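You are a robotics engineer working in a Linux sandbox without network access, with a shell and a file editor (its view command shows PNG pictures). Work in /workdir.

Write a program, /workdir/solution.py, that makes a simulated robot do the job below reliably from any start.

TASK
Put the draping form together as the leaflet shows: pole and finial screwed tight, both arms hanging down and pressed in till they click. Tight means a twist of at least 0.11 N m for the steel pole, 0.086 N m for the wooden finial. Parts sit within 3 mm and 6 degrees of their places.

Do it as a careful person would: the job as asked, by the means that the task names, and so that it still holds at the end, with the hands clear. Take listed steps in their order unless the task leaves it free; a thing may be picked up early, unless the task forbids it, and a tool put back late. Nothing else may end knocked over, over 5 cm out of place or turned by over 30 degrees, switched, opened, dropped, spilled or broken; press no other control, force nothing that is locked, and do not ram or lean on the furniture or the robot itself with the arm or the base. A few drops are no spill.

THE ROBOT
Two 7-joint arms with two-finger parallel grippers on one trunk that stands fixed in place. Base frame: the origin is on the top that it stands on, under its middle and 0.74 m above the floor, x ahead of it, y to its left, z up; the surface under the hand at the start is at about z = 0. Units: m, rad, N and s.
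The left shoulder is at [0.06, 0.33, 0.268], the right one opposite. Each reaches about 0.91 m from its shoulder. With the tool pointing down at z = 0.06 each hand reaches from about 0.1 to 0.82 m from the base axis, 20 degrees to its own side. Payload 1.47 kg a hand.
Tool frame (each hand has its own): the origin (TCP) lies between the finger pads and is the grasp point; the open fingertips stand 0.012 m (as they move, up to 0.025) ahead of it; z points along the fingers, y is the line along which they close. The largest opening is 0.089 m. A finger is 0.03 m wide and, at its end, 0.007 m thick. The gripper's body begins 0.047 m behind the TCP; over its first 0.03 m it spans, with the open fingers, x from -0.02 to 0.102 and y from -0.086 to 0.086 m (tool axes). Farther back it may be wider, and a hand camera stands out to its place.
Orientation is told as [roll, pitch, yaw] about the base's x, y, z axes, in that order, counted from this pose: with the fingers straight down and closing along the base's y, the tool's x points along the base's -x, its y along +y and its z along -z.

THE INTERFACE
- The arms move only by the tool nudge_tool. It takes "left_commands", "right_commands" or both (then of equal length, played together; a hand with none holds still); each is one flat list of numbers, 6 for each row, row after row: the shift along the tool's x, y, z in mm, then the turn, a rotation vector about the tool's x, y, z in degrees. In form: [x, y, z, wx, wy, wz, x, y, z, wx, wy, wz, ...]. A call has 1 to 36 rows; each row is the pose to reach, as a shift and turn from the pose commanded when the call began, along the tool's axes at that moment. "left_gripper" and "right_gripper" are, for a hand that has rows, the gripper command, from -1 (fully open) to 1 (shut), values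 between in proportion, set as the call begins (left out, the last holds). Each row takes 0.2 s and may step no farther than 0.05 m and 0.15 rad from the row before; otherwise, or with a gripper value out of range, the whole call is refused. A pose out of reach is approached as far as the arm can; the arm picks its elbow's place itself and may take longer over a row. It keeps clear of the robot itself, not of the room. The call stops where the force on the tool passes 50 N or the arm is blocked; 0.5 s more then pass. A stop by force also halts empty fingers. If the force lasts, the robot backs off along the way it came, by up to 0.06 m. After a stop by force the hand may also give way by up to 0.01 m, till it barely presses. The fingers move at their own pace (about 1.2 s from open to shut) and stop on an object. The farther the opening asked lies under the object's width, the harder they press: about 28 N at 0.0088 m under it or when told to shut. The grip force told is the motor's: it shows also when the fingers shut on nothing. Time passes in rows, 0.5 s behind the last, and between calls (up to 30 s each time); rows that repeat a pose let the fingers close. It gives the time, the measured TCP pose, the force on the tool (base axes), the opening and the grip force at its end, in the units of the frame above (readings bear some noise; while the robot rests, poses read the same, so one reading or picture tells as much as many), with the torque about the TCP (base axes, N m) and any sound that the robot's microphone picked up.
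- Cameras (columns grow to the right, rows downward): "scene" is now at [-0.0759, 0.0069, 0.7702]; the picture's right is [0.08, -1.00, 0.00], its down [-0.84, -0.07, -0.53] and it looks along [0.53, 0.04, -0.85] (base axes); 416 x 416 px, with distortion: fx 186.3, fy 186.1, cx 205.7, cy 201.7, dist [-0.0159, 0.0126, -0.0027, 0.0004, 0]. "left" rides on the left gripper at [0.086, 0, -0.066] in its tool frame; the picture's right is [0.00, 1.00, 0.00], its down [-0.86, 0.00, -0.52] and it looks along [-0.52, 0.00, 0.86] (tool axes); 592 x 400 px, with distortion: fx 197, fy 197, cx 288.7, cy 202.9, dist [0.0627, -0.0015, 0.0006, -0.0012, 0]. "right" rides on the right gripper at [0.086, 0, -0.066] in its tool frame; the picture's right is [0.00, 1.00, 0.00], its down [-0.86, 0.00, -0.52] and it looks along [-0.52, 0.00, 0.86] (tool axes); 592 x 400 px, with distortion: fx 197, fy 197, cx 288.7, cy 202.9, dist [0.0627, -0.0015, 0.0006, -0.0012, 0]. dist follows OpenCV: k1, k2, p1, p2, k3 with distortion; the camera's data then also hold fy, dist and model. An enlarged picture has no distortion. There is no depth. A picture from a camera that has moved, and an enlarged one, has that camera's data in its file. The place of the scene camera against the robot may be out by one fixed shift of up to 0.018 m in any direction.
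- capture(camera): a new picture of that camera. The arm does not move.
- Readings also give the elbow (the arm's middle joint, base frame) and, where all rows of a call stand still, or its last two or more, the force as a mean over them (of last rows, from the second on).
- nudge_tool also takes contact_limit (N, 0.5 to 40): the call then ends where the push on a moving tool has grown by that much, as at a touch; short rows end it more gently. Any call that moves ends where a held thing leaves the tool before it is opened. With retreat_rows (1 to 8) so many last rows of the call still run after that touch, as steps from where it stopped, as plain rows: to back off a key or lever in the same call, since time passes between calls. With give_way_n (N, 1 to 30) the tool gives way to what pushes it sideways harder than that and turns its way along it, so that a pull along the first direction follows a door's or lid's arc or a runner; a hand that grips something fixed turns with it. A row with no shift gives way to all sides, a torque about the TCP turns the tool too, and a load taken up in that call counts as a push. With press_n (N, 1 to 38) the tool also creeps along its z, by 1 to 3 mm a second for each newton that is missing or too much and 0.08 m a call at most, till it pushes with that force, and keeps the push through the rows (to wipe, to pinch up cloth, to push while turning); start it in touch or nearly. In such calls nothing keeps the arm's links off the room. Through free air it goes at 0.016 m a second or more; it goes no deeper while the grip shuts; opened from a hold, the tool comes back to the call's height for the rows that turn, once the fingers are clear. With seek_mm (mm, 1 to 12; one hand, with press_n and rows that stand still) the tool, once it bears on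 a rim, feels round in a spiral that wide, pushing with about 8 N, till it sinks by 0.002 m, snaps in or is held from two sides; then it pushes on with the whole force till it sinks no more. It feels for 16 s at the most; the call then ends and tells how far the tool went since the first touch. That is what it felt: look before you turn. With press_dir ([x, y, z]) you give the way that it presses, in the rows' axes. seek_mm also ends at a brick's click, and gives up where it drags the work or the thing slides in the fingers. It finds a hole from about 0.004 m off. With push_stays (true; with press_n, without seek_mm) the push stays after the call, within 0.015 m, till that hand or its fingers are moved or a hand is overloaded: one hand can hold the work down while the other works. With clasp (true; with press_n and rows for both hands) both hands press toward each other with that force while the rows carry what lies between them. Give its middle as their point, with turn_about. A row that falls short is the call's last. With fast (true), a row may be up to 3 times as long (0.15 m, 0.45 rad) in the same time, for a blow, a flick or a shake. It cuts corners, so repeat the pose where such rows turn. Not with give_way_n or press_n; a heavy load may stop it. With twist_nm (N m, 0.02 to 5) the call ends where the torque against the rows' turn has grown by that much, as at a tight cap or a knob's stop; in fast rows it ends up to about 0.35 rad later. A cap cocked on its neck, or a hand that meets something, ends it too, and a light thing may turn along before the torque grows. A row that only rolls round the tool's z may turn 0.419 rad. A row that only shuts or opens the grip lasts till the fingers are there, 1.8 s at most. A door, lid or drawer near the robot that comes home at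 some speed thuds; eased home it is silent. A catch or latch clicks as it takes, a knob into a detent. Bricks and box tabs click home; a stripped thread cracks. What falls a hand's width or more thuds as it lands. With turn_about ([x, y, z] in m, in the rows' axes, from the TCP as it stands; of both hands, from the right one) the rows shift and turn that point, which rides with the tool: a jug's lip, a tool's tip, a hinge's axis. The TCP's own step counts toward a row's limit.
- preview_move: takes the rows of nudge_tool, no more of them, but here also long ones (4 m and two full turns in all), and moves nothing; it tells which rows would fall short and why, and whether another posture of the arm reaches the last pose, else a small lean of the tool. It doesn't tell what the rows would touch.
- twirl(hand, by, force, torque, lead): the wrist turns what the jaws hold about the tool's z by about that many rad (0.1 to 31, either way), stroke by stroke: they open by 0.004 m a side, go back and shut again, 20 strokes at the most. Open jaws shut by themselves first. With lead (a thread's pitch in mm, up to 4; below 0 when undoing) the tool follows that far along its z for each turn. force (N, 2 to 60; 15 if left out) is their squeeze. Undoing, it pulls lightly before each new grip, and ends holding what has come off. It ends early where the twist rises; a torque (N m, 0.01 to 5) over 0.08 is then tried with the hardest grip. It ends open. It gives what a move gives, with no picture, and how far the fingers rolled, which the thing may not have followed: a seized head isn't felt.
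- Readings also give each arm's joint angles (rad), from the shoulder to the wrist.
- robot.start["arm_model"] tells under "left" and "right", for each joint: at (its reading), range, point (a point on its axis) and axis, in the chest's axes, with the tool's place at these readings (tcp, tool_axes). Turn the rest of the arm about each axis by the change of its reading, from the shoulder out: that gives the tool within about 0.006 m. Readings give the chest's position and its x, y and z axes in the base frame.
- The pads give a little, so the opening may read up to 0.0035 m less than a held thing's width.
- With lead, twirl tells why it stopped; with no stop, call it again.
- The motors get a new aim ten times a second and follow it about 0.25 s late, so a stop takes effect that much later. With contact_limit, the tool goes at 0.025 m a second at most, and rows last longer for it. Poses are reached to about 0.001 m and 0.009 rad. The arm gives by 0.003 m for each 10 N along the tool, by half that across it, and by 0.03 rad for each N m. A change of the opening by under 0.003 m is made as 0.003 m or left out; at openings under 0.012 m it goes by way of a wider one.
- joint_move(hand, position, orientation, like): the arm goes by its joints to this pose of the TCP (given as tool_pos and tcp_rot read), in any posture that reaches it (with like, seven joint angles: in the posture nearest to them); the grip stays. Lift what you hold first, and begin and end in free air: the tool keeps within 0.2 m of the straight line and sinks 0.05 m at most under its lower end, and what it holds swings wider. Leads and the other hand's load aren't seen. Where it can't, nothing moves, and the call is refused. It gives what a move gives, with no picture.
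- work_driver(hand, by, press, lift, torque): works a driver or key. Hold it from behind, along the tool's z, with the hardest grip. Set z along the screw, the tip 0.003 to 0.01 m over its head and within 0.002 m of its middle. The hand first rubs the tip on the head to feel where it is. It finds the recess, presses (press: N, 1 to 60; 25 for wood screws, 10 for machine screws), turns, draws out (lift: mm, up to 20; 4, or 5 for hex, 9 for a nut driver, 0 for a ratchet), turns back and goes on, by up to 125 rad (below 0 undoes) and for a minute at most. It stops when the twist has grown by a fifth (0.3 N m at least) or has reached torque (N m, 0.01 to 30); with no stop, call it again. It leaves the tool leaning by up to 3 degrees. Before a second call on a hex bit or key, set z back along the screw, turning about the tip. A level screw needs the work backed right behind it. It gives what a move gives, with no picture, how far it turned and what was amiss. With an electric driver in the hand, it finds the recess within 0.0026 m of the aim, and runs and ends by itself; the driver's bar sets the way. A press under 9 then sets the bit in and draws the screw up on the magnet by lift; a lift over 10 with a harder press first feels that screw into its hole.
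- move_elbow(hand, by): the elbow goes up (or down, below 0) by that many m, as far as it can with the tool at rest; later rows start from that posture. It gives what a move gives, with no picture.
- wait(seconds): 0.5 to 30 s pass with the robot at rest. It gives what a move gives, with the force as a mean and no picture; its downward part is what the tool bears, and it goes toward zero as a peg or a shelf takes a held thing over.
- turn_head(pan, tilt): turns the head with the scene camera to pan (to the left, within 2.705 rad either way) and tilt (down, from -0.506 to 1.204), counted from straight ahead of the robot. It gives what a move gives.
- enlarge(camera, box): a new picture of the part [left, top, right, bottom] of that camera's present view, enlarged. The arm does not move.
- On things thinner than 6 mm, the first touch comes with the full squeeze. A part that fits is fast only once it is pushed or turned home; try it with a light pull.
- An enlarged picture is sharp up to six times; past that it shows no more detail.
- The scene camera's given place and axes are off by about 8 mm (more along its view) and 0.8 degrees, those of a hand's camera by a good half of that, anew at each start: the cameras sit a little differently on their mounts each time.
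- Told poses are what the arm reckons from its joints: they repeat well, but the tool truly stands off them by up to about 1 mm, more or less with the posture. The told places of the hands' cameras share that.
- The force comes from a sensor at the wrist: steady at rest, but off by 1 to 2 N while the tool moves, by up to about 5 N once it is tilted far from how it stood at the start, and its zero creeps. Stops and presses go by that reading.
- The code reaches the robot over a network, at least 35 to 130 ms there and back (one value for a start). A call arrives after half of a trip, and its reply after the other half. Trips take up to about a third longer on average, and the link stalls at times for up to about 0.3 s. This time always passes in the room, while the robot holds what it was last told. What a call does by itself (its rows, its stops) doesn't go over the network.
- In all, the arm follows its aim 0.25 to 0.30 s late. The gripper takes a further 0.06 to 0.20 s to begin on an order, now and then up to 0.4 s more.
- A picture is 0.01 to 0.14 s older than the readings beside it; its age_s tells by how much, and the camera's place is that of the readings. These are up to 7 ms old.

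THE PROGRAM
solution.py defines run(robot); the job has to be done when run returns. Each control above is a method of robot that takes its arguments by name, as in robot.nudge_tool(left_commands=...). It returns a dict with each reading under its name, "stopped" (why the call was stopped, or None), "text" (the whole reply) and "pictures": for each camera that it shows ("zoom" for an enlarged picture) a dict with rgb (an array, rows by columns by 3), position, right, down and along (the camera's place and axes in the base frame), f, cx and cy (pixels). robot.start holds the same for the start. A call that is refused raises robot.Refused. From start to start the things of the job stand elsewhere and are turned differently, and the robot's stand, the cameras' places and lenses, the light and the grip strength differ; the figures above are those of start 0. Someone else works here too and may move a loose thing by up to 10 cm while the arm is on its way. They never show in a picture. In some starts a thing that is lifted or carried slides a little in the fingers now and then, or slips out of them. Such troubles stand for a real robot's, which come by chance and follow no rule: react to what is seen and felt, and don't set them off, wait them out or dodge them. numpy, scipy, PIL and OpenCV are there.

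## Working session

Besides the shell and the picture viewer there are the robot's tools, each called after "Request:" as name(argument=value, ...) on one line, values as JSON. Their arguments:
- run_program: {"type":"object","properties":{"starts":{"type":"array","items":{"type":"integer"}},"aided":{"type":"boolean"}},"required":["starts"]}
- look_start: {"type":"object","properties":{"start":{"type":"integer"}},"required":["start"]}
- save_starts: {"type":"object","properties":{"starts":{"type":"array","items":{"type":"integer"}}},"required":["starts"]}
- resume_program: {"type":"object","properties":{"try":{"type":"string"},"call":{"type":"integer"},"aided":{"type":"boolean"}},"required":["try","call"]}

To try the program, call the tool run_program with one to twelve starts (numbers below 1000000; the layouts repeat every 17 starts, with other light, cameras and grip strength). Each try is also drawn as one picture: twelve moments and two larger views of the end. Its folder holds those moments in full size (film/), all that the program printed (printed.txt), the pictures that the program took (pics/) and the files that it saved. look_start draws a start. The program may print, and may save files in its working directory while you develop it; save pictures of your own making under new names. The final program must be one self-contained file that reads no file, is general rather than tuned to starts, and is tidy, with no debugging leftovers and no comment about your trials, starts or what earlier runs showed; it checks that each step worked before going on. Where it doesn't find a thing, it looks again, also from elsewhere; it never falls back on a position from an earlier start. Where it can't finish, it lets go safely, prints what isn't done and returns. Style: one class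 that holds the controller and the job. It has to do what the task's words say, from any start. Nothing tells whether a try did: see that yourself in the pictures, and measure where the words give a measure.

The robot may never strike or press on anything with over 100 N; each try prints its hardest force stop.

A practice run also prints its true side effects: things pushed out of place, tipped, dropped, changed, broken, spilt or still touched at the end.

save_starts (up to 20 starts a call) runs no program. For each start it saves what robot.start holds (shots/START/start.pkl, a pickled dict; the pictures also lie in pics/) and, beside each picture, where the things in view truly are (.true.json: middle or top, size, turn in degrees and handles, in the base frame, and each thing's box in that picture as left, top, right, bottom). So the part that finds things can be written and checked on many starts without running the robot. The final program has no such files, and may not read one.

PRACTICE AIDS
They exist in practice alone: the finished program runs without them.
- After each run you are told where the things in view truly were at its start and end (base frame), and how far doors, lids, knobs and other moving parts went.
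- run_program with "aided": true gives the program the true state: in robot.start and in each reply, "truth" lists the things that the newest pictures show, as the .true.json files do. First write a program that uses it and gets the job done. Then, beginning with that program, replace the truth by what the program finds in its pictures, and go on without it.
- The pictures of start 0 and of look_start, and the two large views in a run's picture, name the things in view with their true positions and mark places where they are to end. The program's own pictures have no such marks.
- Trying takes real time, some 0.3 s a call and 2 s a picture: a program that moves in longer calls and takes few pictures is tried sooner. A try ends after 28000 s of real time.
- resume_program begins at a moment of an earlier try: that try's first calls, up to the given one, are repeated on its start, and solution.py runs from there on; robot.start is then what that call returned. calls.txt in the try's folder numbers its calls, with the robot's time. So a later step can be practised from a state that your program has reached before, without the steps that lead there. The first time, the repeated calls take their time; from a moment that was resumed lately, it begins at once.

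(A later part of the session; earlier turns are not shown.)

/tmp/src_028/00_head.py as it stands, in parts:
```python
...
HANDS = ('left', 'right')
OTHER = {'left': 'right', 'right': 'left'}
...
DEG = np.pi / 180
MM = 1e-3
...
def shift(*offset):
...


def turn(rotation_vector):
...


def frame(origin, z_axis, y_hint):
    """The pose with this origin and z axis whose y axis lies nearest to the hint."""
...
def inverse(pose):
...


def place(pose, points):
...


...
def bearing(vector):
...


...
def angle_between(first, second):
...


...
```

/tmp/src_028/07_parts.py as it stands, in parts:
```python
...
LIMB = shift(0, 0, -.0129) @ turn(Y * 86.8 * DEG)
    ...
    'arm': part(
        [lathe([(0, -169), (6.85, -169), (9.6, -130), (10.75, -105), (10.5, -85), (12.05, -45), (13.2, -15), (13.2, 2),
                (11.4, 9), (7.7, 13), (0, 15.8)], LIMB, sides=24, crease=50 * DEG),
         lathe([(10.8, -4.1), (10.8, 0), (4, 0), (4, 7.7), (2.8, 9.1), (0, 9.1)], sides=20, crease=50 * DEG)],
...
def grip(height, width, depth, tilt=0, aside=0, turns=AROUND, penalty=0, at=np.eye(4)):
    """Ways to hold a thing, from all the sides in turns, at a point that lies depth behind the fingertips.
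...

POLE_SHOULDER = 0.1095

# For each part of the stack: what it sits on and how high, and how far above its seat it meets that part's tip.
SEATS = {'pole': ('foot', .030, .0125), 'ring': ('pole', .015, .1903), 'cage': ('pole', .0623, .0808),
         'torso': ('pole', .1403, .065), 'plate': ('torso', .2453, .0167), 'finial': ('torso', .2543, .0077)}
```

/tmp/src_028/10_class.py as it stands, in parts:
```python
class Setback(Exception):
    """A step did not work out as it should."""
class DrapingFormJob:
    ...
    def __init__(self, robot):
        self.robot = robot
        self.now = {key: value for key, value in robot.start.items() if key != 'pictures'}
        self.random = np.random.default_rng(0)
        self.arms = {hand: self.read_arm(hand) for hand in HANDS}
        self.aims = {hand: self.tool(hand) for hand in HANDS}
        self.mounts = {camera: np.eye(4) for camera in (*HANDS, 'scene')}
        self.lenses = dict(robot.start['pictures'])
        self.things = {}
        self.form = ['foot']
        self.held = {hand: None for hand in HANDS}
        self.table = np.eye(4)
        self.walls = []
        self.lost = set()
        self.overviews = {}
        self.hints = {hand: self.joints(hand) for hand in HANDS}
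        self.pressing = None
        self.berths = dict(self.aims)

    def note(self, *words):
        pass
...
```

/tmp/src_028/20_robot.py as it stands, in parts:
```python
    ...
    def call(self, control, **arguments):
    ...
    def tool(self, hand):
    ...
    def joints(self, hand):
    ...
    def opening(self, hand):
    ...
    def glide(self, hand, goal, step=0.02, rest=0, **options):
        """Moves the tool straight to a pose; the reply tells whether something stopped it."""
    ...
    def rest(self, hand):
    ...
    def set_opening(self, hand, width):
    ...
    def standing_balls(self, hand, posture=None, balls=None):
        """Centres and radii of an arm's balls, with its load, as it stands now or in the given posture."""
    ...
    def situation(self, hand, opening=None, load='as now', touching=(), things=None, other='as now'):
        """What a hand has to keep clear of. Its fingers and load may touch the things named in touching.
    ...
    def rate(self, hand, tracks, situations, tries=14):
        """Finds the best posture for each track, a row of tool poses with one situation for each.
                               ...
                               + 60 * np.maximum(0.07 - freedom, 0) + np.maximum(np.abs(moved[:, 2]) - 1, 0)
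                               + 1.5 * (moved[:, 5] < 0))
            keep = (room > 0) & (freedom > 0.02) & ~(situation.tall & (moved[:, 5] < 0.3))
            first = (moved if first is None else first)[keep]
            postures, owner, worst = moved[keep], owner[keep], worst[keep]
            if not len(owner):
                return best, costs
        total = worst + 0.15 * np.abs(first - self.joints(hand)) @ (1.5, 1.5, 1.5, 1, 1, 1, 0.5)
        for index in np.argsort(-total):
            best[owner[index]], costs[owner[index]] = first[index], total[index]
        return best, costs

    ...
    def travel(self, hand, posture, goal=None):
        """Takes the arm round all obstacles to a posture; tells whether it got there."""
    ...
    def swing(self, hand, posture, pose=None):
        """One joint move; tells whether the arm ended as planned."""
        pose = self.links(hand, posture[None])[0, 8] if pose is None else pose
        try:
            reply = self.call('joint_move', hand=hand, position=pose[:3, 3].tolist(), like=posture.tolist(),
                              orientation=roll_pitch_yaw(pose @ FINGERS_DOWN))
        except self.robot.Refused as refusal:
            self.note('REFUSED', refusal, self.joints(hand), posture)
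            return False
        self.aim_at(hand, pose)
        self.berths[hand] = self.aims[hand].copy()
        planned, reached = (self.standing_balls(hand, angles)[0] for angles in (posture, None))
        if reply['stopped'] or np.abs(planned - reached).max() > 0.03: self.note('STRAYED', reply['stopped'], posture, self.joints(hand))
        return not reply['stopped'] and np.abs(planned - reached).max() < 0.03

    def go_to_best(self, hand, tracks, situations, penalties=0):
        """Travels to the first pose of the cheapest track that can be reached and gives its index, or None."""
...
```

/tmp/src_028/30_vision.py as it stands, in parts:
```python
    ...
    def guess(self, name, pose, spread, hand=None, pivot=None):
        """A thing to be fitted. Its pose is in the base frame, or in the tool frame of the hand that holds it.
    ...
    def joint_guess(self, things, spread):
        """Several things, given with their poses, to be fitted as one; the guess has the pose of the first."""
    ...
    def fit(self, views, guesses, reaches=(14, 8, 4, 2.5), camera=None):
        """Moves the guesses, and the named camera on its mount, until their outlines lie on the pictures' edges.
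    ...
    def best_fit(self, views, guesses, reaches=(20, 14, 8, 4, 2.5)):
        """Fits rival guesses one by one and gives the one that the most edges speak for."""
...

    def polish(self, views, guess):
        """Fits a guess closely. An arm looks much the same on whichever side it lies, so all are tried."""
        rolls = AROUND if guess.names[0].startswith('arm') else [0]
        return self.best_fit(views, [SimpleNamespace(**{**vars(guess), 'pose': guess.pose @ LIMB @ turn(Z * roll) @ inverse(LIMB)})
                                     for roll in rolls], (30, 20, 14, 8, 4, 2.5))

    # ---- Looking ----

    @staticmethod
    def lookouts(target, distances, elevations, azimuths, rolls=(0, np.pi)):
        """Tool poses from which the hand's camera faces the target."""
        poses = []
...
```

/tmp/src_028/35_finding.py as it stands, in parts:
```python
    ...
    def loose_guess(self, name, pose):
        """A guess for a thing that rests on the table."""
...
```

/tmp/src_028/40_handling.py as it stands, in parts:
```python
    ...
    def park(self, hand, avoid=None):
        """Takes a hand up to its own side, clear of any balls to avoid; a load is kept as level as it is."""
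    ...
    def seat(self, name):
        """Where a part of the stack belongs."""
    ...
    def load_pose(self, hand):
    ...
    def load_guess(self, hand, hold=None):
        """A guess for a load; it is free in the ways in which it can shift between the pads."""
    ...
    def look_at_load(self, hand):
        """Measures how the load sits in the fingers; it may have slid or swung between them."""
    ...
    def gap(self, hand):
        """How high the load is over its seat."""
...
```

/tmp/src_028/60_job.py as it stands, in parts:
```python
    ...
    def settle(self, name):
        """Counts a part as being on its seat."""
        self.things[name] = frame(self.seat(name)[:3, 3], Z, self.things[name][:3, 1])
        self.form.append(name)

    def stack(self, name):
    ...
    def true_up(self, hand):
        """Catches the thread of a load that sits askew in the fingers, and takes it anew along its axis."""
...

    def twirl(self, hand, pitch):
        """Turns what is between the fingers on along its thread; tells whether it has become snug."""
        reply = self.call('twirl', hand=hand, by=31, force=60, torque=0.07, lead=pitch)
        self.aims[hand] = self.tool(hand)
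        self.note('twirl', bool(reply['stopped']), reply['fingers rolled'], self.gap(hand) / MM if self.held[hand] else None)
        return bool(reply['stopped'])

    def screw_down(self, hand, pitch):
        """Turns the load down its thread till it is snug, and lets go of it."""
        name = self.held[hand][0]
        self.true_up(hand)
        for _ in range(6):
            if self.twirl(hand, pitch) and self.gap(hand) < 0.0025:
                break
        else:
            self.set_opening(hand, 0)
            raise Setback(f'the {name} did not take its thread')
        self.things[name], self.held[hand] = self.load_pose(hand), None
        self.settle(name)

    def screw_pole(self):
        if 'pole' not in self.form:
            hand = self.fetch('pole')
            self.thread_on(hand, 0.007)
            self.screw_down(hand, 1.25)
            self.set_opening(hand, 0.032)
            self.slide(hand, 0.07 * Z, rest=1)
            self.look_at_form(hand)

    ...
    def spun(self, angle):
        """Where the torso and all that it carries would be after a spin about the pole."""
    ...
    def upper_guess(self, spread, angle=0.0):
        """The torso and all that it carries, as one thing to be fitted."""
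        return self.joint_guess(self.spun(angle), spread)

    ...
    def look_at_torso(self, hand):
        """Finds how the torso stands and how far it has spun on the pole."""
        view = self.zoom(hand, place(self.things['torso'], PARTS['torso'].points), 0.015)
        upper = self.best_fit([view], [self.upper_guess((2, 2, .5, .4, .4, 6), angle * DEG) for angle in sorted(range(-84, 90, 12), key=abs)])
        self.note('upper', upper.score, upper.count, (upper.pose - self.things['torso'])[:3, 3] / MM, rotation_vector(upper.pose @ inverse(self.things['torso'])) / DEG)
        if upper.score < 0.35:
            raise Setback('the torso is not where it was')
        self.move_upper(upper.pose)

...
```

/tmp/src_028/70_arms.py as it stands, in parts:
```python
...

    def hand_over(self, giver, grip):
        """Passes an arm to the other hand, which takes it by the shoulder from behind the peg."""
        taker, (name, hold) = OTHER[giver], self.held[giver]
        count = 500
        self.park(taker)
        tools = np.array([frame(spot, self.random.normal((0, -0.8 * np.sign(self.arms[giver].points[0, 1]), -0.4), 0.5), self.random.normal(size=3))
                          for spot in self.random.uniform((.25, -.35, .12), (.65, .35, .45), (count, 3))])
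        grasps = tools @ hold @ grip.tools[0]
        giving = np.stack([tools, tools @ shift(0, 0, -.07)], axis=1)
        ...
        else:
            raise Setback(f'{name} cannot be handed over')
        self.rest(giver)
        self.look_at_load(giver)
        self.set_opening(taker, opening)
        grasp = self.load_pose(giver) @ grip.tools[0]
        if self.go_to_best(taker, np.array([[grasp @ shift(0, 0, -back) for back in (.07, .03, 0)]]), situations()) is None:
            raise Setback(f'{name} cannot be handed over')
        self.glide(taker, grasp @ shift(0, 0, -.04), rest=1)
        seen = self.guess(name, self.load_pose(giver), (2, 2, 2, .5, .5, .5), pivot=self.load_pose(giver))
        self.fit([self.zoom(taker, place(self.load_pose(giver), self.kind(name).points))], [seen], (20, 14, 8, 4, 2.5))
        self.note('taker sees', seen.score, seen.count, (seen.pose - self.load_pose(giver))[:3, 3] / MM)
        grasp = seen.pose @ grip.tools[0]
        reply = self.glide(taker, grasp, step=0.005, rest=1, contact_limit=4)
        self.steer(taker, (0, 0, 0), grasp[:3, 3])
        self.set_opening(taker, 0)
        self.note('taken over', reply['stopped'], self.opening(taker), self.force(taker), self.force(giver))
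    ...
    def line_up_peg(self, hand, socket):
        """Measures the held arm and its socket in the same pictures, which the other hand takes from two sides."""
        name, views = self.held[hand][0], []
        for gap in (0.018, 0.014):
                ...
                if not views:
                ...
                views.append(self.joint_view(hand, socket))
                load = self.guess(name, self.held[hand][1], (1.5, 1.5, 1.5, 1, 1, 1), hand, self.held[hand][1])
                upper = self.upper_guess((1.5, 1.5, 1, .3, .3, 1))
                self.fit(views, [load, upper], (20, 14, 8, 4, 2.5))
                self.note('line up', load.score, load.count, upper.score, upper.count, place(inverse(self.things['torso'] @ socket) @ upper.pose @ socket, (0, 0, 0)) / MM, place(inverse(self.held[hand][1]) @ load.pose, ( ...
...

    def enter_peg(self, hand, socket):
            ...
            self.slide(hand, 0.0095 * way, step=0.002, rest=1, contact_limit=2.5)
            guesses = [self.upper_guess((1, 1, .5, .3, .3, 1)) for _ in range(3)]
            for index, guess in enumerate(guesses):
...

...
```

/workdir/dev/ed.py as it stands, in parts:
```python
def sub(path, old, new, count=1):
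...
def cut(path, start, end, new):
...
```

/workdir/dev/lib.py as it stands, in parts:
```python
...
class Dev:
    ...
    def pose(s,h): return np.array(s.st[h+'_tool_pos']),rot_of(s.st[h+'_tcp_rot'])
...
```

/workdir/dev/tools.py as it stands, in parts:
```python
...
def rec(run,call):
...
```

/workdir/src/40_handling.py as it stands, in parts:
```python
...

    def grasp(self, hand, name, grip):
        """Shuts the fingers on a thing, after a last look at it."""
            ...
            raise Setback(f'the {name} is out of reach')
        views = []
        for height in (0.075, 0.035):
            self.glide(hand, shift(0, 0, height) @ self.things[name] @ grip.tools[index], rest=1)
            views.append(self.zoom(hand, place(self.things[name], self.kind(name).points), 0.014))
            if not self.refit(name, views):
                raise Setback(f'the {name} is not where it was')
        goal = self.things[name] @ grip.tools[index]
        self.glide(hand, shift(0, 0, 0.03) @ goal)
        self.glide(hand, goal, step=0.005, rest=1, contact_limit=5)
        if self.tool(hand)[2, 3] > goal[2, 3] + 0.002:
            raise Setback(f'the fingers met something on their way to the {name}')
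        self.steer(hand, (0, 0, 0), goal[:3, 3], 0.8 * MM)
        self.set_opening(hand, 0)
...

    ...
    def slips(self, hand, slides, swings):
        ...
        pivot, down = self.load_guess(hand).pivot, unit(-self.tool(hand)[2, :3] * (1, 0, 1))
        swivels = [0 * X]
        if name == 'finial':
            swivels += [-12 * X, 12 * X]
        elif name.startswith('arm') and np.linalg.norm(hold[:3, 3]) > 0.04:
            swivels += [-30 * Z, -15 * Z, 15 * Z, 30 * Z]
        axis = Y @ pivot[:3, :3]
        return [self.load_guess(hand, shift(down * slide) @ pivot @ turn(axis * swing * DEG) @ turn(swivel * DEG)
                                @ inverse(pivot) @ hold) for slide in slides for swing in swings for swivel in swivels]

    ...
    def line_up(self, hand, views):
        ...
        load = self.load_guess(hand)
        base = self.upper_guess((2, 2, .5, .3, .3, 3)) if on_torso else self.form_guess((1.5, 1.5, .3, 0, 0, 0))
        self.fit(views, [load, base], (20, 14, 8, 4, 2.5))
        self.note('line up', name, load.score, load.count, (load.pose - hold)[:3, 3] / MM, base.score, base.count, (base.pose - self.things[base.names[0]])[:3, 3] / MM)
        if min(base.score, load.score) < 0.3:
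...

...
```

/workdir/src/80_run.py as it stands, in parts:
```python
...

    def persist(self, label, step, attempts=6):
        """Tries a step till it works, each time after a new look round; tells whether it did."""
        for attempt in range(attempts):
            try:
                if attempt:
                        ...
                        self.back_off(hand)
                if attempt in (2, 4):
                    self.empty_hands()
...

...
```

View /tmp/a.png

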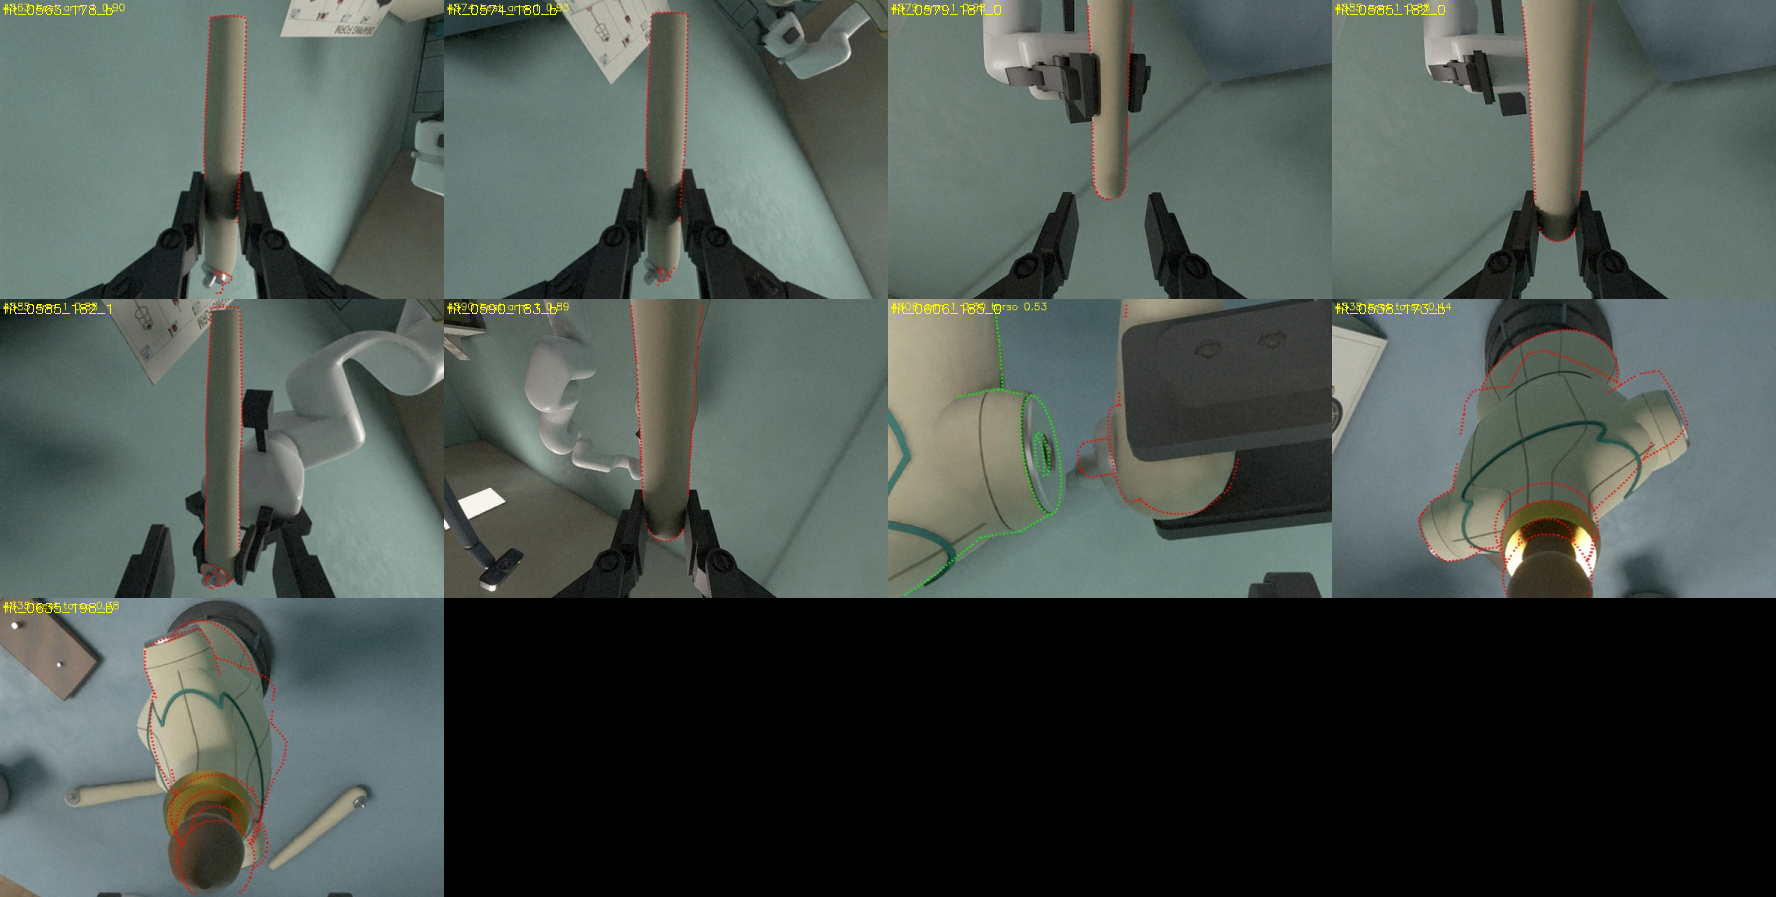

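```bash
cd /workdir; ls runs/028_start70 | grep -v "^fit_\|^rec_\|^state_"; cat > /tmp/t.py <<'E'
exec(open('/workdir/dev/tools.py').read())
import glob,re
for run in sorted(glob.glob('/workdir/runs/02[78]_*')):
    r=run[14:]; out=[]
    for l in open(run+'/log.txt'):
        m=re.match(r'\[\d+ #(\d+) c\d+\] (load arm|closed arm|taken over)(.*)',l)
        if m:
            if m[2]=='load arm':
                try: j,v=rec(r,int(m[1]))
                except Exception: continue
                out.append('%.1f'%(1000*[j.opening(h) for h in HANDS if j.held[h]][0]))
            else: out.append('| %s %s:'%(m[2][:6],m[3].split()[1]))
    print(r,' '.join(out))
    L=[]
    for l in open(run+'/log.txt'):
        m=re.match(r'\[\d+ #(\d+) c\d+\] upper (\S+)',l)
        if m and float(m[2])>.65:
            try: j,v=rec(r,int(m[1]))
            except Exception: continue
            G=[j.upper_guess((2,2,.5,1,1,3)) for _ in range(1)]; g=j.best_fit([v],G,(30,20,14,8,4,2.5))
            L.append('%.1f°(%.2f)'%(angle_between(g.pose[:3,2],Z)/DEG,g.score))
    print('   lean',' '.join(L))
E
python3 /tmp/t.py
```

```text
calls.txt
film
film.png
log.txt
pics
printed.txt
replies.txt
solution.py
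027_start54 | closed 0.0231: 23.1 23.1 | taken  0.0235: | closed 0.0231: 23.1 23.1 | taken  0.0235:
   lean 1.4°(0.70)
027_start56 | closed 0.0232: 23.2 23.2 | taken  0.0235: | closed 0.0232: 23.2 23.2 | taken  0.0351:
   lean 1.1°(0.85) 1.7°(0.84) 1.8°(0.80) 1.8°(0.78) 1.6°(0.76) 1.5°(0.79)
027_start63 | closed 0.0225: 22.5 22.5 | closed 0.0231: 23.1 23.1 | taken  0.0357: | closed 0.0244: 24.4 24.4 | taken  0.0288:
   lean 1.5°(0.52) 1.2°(0.72) 1.2°(0.72) 1.3°(0.81) 1.1°(0.74) 1.1°(0.67) 1.6°(0.82) 1.6°(0.78)
027_start68 | closed 0.0232: 23.2 23.2 | taken  0.0236: | closed 0.0232: 23.2 23.2 | taken  0.0355:
   lean 0.3°(0.70) 0.1°(0.77) 0.6°(0.72) 0.8°(0.68)
028_start69 
   lean 
028_start70 | closed 0.0231: 23.1 23.1 23.1 | taken  0.0255: 25.5 | closed 0.0231: 23.1 23.1 23.1 | closed 0.0231: 23.1 23.1 | taken  0.024: 24.0 | closed 0.0231: 23.1 23.1 | taken  0.0237: 23.7
   lean 1.3°(0.79) 1.4°(0.89) 1.2°(0.94) 1.5°(0.95) 1.5°(0.80) 1.4°(0.92) 1.6°(0.78)
028_start77 | closed 0.023: 23.0 23.0 | taken  0.0238: 23.0 | closed 0.023: 23.0 23.0 | taken  0.023: 23.0 23.0 | closed 0.023: 23.0 23.0 23.0
   lean 0.5°(0.43) 1.3°(0.82) 1.0°(0.79) 1.7°(0.81) 2.3°(0.88) 2.1°(0.90) 1.6°(0.71) 1.5°(0.66) 2.0°(0.76)
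028_start78 | closed 0.0232: 23.2 23.2 | taken  0.0236: 23.2 | closed 0.0232: 23.2 23.2 | taken  0.0236: 23.6
   lean 1.7°(0.48) 1.1°(0.85) 1.3°(0.81) 1.4°(0.87) 1.6°(0.87) 1.6°(0.88) 1.5°(0.73) 1.4°(0.74) 1.6°(0.86) 1.6°(0.82)
```

```bash
cd /workdir; cat > /tmp/e.py <<'E'
exec(open('/workdir/dev/ed.py').read())
# dome
sub('07_parts.py',"""(13.2, -15), (13.2, 2),
                (11.4, 9), (7.7, 13), (0, 15.8)]""","""(13.2, -15), (13.4, 2),
                (12.8, 5.5), (11.5, 9), (7.9, 13.2), (4.3, 15.2), (0, 15.9)]""")
# polish
cut('30_vision.py',"    def polish(self, views, guess):","    # ---- Looking ----",'''    def polish(self, views, guess):
        """Fits a guess closely. An arm looks much the same on whichever side it lies, and the torso from the back
        much as from the front, so all of these are tried."""
        turns = [turn(Z * angle) for angle in (0, np.pi)[:1 + (guess.names[0] == 'torso')]]
        if guess.names[0].startswith('arm'):
            roll = bearing((guess.pose @ LIMB)[2, :2] * (-1, 1))
            turns = [LIMB @ turn(Z * (side * DEG - roll)) @ inverse(LIMB) for side in (-90, -40, -25, 25, 40, 90)]
        return self.best_fit(views, [SimpleNamespace(**{**vars(guess), 'pose': guess.pose @ change}) for change in turns],
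                             (30, 20, 14, 8, 4, 2.5))

''')
# grasp
sub('40_handling.py',"""        views = []
        for height in (0.075, 0.035):
            self.glide(hand, shift(0, 0, height) @ self.things[name] @ grip.tools[index], rest=1)
""","""        views, grasp = [], inverse(self.bed(name)) @ self.things[name] @ grip.tools[index]
        for height in (0.075, 0.035):
            self.glide(hand, shift(0, 0, height) @ self.bed(name) @ grasp, rest=1)
""")
sub('40_handling.py',"        goal = self.things[name] @ grip.tools[index]\n","        goal = self.bed(name) @ grasp\n")
sub('40_handling.py',"    def grasp(self, hand, name, grip):",'''    def bed(self, name):
        """A loose thing's pose; for an arm, a level one at its shoulder that does not roll with it."""
        if not name.startswith('arm'):
            return self.things[name]
        limb = self.things[name] @ LIMB
        return shift(place(limb, -0.075 * Z)) @ turn(Z * bearing(limb[:3, 2]))

    def grasp(self, hand, name, grip):''')
sub('40_handling.py',"a level one at its shoulder that","a level one at its middle that")
sub('40_handling.py',"""        swivels = [0 * X]
        if name == 'finial':
            swivels += [-12 * X, 12 * X]
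        elif name.startswith('arm') and np.linalg.norm(hold[:3, 3]) > 0.04:
            swivels += [-30 * Z, -15 * Z, 15 * Z, 30 * Z]
        axis = Y @ pivot[:3, :3]
        return [self.load_guess(hand, shift(down * slide) @ pivot @ turn(axis * swing * DEG) @ turn(swivel * DEG)""","""        axis, swivels = Y @ pivot[:3, :3], (0, -12, 12) if name == 'finial' else [0]
        return [self.load_guess(hand, shift(down * slide) @ pivot @ turn(axis * swing * DEG) @ turn(X * swivel * DEG)""")
# upper
sub('60_job.py','''        """The torso and all that it carries, as one thing to be fitted."""
        return self.joint_guess(self.spun(angle), spread)''','''        """The torso and all that it carries, as one thing to be fitted; it rocks and spins on the tip of the pole."""
        upper = self.joint_guess(self.spun(angle), spread)
        upper.pivot = shift(place(upper.pose, SEATS['torso'][2] * Z))
        return upper''')
sub('60_job.py',"self.best_fit([view], [self.upper_guess((2, 2, .5, .4, .4, 6), angle * DEG) for angle in sorted(range(-84, 90, 12), key=abs)])","self.best_fit([view], [self.upper_guess((1.5, 1.5, .5, 1.2, 1.2, 6), angle * DEG)\n                                       for angle in sorted(range(-84, 90, 12), key=abs)], (30, 20, 14, 8, 4, 2.5))")
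sub('40_handling.py',"self.upper_guess((2, 2, .5, .3, .3, 3))","self.upper_guess((1, 1, .5, 1, 1, 3))")
sub('40_handling.py',"""        self.fit(views, [load, base], (20, 14, 8, 4, 2.5))
""","""        self.fit(views[:1], [base], (30, 20, 14, 8))
        self.fit(views, [load, base], (20, 14, 8, 4, 2.5))
""")
sub('60_job.py',"frame(self.seat(name)[:3, 3], Z, self.things[name][:3, 1])","frame(self.seat(name)[:3, 3], self.seat(name)[:3, 2], self.things[name][:3, 1])")
sub('70_arms.py',"""                load = self.guess(name, self.held[hand][1], (1.5, 1.5, 1.5, 1, 1, 1), hand, self.held[hand][1])
                upper = self.upper_guess((1.5, 1.5, 1, .3, .3, 1))
""","""                hold = self.held[hand][1]
                load = self.best_fit(views, [self.guess(name, hold @ shift(up * MM, 0, out * MM), (1.5, 1.5, 1.5, 1, 1, 2), hand, hold)
                                             for up in (0, 2, -2, 4, -4, 6) for out in (0, 2, -2)])
                upper = self.upper_guess((1, 1, 1, .8, .8, 1))
""")
sub('70_arms.py',"guesses = [self.upper_guess((1, 1, .5, .3, .3, 1)) for _ in range(3)]","guesses = [self.upper_guess((1, 1, .5, .5, .5, 1)) for _ in range(3)]")
# screwing
cut('60_job.py',"    def twirl(self, hand, pitch):","    def screw_pole(self):",'''    def twirl(self, hand, pitch):
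        """Turns what is between the fingers along its thread, backward if the pitch is below zero.

        Gives how far along the thread that was, and whether it ended early."""
        reply = self.call('twirl', hand=hand, by=31 * np.sign(pitch), force=60, torque=0.07 if pitch > 0 else 0.4, lead=pitch)
        self.aims[hand] = self.tool(hand)
        self.note('twirl', reply['stopped'], reply['fingers rolled'], self.gap(hand) / MM if self.held[hand] else None)
        return abs(reply['fingers rolled'] * pitch) * MM / (2 * np.pi), bool(reply['stopped'])

    def screw_down(self, hand, pitch):
        """Turns the load down its thread till it is snug, and lets go of it; if it jams early, it is taken off again."""
        name, way = self.held[hand][0], 0
        self.true_up(hand)
        for _ in range(6):
            advance, snug = self.twirl(hand, pitch)
            way += advance
            if snug and (way > 0.8 * THREADS[name] or self.gap(hand) < 0.0025):
                self.things[name], self.held[hand] = self.load_pose(hand), None
                return self.settle(name)
            if snug and advance < 0.1 * MM:
                break
        for _ in range(4):
            if self.twirl(hand, -pitch)[1]:
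                break
        self.set_opening(hand, 0)
        raise Setback(f'the {name} did not take its thread')

''')
sub('07_parts.py',"POLE_SHOULDER = 0.1095\n","POLE_SHOULDER = 0.1095\nTHREADS = {'pole': 0.0034, 'finial': 0.006}\n")
# swing
sub('20_robot.py',"""        return not reply['stopped'] and np.abs(planned - reached).max() < 0.03
""","""        if reply['stopped']:
            raise Setback(f'the {hand} arm was stopped on its way')
        return np.abs(planned - reached).max() < 0.03
""")
sub('20_robot.py',"""        for index in np.argsort(-total):
""","""        for posture in self.shunned[hand]:
            total += 1.5 * (np.abs(postures - posture)[:, :6].max(axis=1) < 0.5)
        for index in np.argsort(-total):
""")
sub('10_class.py',"        self.berths = dict(self.aims)\n","        self.berths = dict(self.aims)\n        self.shunned = {hand: [] for hand in HANDS}\n")
sub('40_handling.py',"""        if self.tool(hand)[2, 3] > goal[2, 3] + 0.002:
            raise Setback(f'the fingers met something on their way to the {name}')""","""        if self.tool(hand)[2, 3] > goal[2, 3] + 0.002:
            self.shunned[hand].append(self.joints(hand))
            raise Setback(f'the fingers were held up on their way to the {name}')""")
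sub('80_run.py',"attempts=6):","attempts=9):")
sub('80_run.py',"        for attempt in range(attempts):\n","        self.shunned = {hand: [] for hand in HANDS}\n        for attempt in range(attempts):\n")
sub('80_run.py',"if attempt in (2, 4):","if attempt in (2, 4, 6):")
# hand over
cut('70_arms.py',"    def hand_over(self, giver, grip):","        self.glide(taker, grasp @ shift(0, 0, -.04), rest=1)",'''    def meet(self, giver, grip):
        """Holds an arm out and brings the other hand behind its shoulder; tells whether both hands got there."""
        taker, hold, opening = OTHER[giver], self.held[giver][1], self.opening(OTHER[giver])
        self.park(taker)
        inward = -0.8 * np.sign(self.arms[giver].points[0, 1])
        tools = np.array([frame(spot, self.random.normal((0, inward, -0.4), 0.5), self.random.normal(size=3))
                          for spot in self.random.uniform((.25, -.35, .12), (.65, .35, .45), (500, 3))])
        giving = np.stack([tools, tools @ shift(0, 0, -.07)], axis=1)
        backs = np.array([grip.tools[0] @ shift(0, 0, -back) for back in (.07, .03, 0)])
        taking = (tools @ hold)[:, None] @ backs
        postures, costs = self.rate(giver, giving, [self.situation(giver, other=None)] * 2, tries=8)
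        chosen = np.flatnonzero(np.isfinite(costs))
        costs[chosen] += self.rate(taker, taking[chosen], [self.situation(taker, opening, other=None)] * 3, tries=8)[1]
        costs += 4 * tools[:, 2, 3]
        self.note('  hand over', np.isfinite(costs).sum(), np.sort(costs)[:4])

        def situations(**changes):
            return [self.situation(taker, **changes)] + [self.situation(taker, touching=['hand'], **changes)] * 2

        for index in np.argsort(costs)[:min(20, np.isfinite(costs).sum())]:
            if (np.isfinite(self.rate(taker, taking[[index]], situations(other=self.standing_balls(giver, postures[index])))[1][0])
                    and self.travel(giver, postures[index], tools[index])):
                self.rest(giver)
                self.look_at_load(giver)
                return self.go_to_best(taker, (self.load_pose(giver) @ backs)[None], situations()) is not None
        return False

    def hand_over(self, giver, grip):
        """Passes an arm to the other hand, which takes it by the shoulder from behind the peg."""
        taker, name, opening = OTHER[giver], self.held[giver][0], grip.width + 0.02
        self.set_opening(taker, opening)
        if not any(self.meet(giver, grip) for _ in range(3)):
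            raise Setback(f'{name} cannot be handed over')
        grasp = self.load_pose(giver) @ grip.tools[0]
''')
E
python3 /tmp/e.py; python3 dev/build.py dev/devbase.py dev/e8.py; cat > /tmp/t.py <<'E'
exec(open('/workdir/dev/tools.py').read())
import glob,re
for run in sorted(glob.glob('/workdir/runs/02[78]_*')):
    r=run[14:]; R=sorted(int(f[-8:-4]) for f in glob.glob(run+'/rec_*.pkl'))
    for l in open(run+'/log.txt'):
        m=re.match(r'\[\d+ #(\d+) c\d+\] inspected (arm \d|torso) .*\] (\S+) (\[.*\]) (\[.*\])',l)
        if not m: continue
        n=int(m[1]); k=R.index(n); j,v=rec(r,n); v0=rec(r,R[k-1])[1]; name=m[2]
        if j.things[name] is None: continue
        G=[]; j.best_fit=lambda views,guesses,reaches,bf=j.best_fit: (G.extend(guesses),bf(views,guesses,reaches))[1]
        g=j.loose_guess(name,j.things[name]); j.fit([v0,v],[g],(30,20,14,8,4,2.5)); g=j.polish([v0,v],g)
        roll=lambda g: round(bearing((g.pose@LIMB)[2,:2]*(-1,1))/DEG) if name!='torso' else round(bearing(g.pose[:3,0])/DEG)
        print(r,n,name,'old',m[3],m[5],'new',roll(g),'%.2f'%g.worst,[(roll(q),round(q.count*(q.score-.35))) for q in G])
E
python3 /tmp/t.py
```

```text
027_start54 503 torso old 0.8345 [0 0 1] new -76 0.83 [(-76, 182), (104, 152)]
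027_start54 655 arm 1 old 0.5344 [0.1284 -0.5626 0.8167] new 27 0.80 [(-115, 103), (-62, 107), (-46, 112), (17, 106), (27, 119), (72, 116)]
027_start54 788 arm 2 old 0.7564 [0.0639 -0.5085 0.8587] new 29 0.77 [(-85, 109), (-48, 102), (-30, 112), (27, 121), (29, 123), (94, 114)]
027_start56 417 torso old 0.9189 [0.00 0.00 1.00] new -58 0.92 [(-58, 174), (122, 155)]
027_start56 640 arm 1 old 0.7886 [0.0305 -0.4825 0.8754] new 31 0.86 [(-82, 104), (-49, 109), (-45, 111), (29, 138), (31, 140), (86, 110)]
027_start56 738 arm 2 old 0.4596 [-0.3169 0.6126 0.7241] new 110 0.91 [(-78, 103), (-32, 86), (-24, 67), (30, 101), (54, 125), (110, 139)]
027_start63 184 arm 1 old 0.705 [0.2078 0.5806 0.7872] new 31 0.66 [(-92, 76), (-41, 70), (-25, 86), (31, 109), (32, 105), (105, 101)]
027_start63 426 arm 1 old 0.7439 [-0.1477 -0.5377 0.8301] new 25 0.72 [(-101, 94), (-46, 93), (-46, 94), (25, 104), (31, 101), (92, 89)]
027_start63 463 torso old 0.8276 [0.00 0.00 1.00] new 126 0.81 [(126, 170), (-54, 158)]
027_start63 656 arm 1 old 0.5894 [0.266 0.7122 0.6496] new 31 0.79 [(-59, 119), (-40, 89), (-36, 50), (31, 141), (31, 88), (115, 126)]
027_start63 759 arm 2 old 0.5242 [0.0677 0.5649 0.8224] new 110 0.76 [(-66, 110), (-36, 78), (-17, 74), (30, 93), (32, 94), (110, 116)]
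027_start68 359 torso old 0.8398 [0.00 0.00 1.00] new -44 0.84 [(-44, 160), (137, 147)]
027_start68 516 arm 1 old 0.6703 [0.4734 -0.3265 0.8181] new 34 0.64 [(-108, 77), (-46, 60), (-43, 73), (19, 80), (34, 90), (91, 63)]
027_start68 628 arm 2 old 0.7483 [-0.5088 0.5219 0.6847] new 29 0.70 [(-78, 53), (-50, 93), (-45, 91), (27, 105), (29, 116), (87, 82)]
028_start69 437 torso old 0.8541 [0 0 1] new 61 0.85 [(-119, 152), (61, 155)]
028_start70 363 torso old 0.8671 [0.00 0.00 1.00] new -179 0.85 [(-179, 157), (1, 156)]
028_start70 532 arm 1 old 0.737 [0.3298 -0.4366 0.837] new 33 0.69 [(-87, 88), (-42, 84), (-39, 72), (33, 116), (35, 91), (102, 101)]
028_start70 630 arm 1 old 0.8577 [0.1858 0.524 0.8312] new 31 0.81 [(-94, 100), (-46, 97), (-37, 99), (29, 115), (31, 120), (95, 109)]
028_start70 691 arm 1 old 0.8377 [-0.4795 0.2396 0.8442] new 33 0.72 [(-97, 93), (-43, 66), (-25, 76), (11, 96), (33, 99), (80, 81)]
028_start70 793 arm 2 old 0.7528 [0.205 -0.4958 0.8439] new 31 0.77 [(-104, 95), (-49, 81), (-44, 89), (17, 106), (31, 121), (78, 91)]
028_start77 325 torso old 0.8843 [0 -0 1] new -72 0.88 [(-72, 180), (108, 166)]
028_start77 489 arm 1 old 0.5723 [0.3155 -0.4427 0.8393] new 32 0.64 [(-101, 70), (-51, 70), (-44, 72), (24, 69), (32, 85), (84, 65)]
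028_start77 635 arm 2 old 0.494 [-0.2819 0.5372 -0.7949] new 34 0.39 [(-73, 80), (-38, 61), (-11, 71), (34, 86), (36, 56), (96, 78)]
028_start77 671 arm 2 old 0.8341 [0.2884 -0.3284 0.8994] new 37 0.72 [(-71, 98), (-30, 86), (-9, 108), (37, 110), (56, 100), (104, 99)]
028_start77 692 arm 2 old 0.8447 [0.2026 -0.2204 0.9541] new 101 0.70 [(-102, 55), (-45, 63), (-41, 55), (27, 81), (42, 81), (101, 97)]
028_start77 713 arm 2 old 0.7672 [0.3365 -0.4014 0.8519] new 33 0.81 [(-91, 95), (-45, 100), (-44, 99), (30, 114), (33, 118), (91, 94)]
028_start77 821 arm 2 old 0.9216 [0.36 0.3241 0.8749] new 31 0.88 [(-88, 106), (-47, 114), (-44, 112), (30, 136), (31, 138), (107, 121)]
028_start77 835 arm 2 old 0.876 [0.0141 0.1219 -0.9924] new 27 0.83 [(-101, 104), (-46, 105), (-42, 104), (27, 120), (31, 115), (89, 110)]
028_start77 856 arm 2 old 0.8507 [0.404 0.3522 0.8442] new 34 0.85 [(-87, 113), (-51, 105), (-35, 111), (32, 123), (34, 128), (91, 115)]
028_start78 377 torso old 0.8566 [0 -0 1] new -66 0.83 [(-66, 171), (114, 150)]
028_start78 525 arm 1 old 0.8175 [-0.1686 -0.4553 0.8742] new 25 0.82 [(-104, 109), (-50, 98), (-21, 104), (25, 116), (30, 114), (92, 105)]
028_start78 666 arm 2 old 0.7646 [0.0823 -0.1514 -0.985] new -118 0.78 [(-118, 122), (-62, 115), (-49, 112), (6, 115), (19, 119), (68, 117)]
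028_start78 703 arm 2 old 0.681 [0.0009 -0.4405 0.8978] new 34 0.82 [(-106, 106), (-53, 97), (-47, 97), (27, 100), (34, 112), (84, 98)]
```

```bash
cd /workdir; ls; ls src dev; wc -l src/*.py solution.py; ls runs | tail -12
```

```text
dev
pics
runs
shots
solution.py
src
start0
dev:
a.png
b.png
build.py
data.py
devbase.py
e1.py
e2.py
e3.py
e4.py
e5.py
e6.py
e7.py
e8.py
ed.py
f90.py
fake.py
job.py
lay2.py
layouts.pkl
layouts.py
lib.py
m9.pkl
mklay.py
mont.py
ortho.py
raw.py
sh.sh
shapefit.py
spheres.py
sum.py
t1.py
t10.py
t11.py
t12.py
t13.py
t14.py
t15.py
t16.py
t17.py
t18.py
t19.py
t2.py
t20.py
t21.py
t3.py
t4.py
t5.py
t6.py
t7.py
t8.py
t9.py
tools.py
top.py

src:
00_head.py
05_shapes.py
07_parts.py
10_class.py
20_robot.py
30_vision.py
35_finding.py
40_handling.py
60_job.py
70_arms.py
80_run.py
   121 src/00_head.py
    38 src/05_shapes.py
   161 src/07_parts.py
    35 src/10_class.py
   440 src/20_robot.py
   316 src/30_vision.py
   277 src/35_finding.py
   346 src/40_handling.py
   315 src/60_job.py
   247 src/70_arms.py
    63 src/80_run.py
  2455 solution.py
  4814 total
026_start51
026_start53
026_start59
026_start62
027_start54
027_start56
027_start63
027_start68
028_start69
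028_start70
028_start77
028_start78
```

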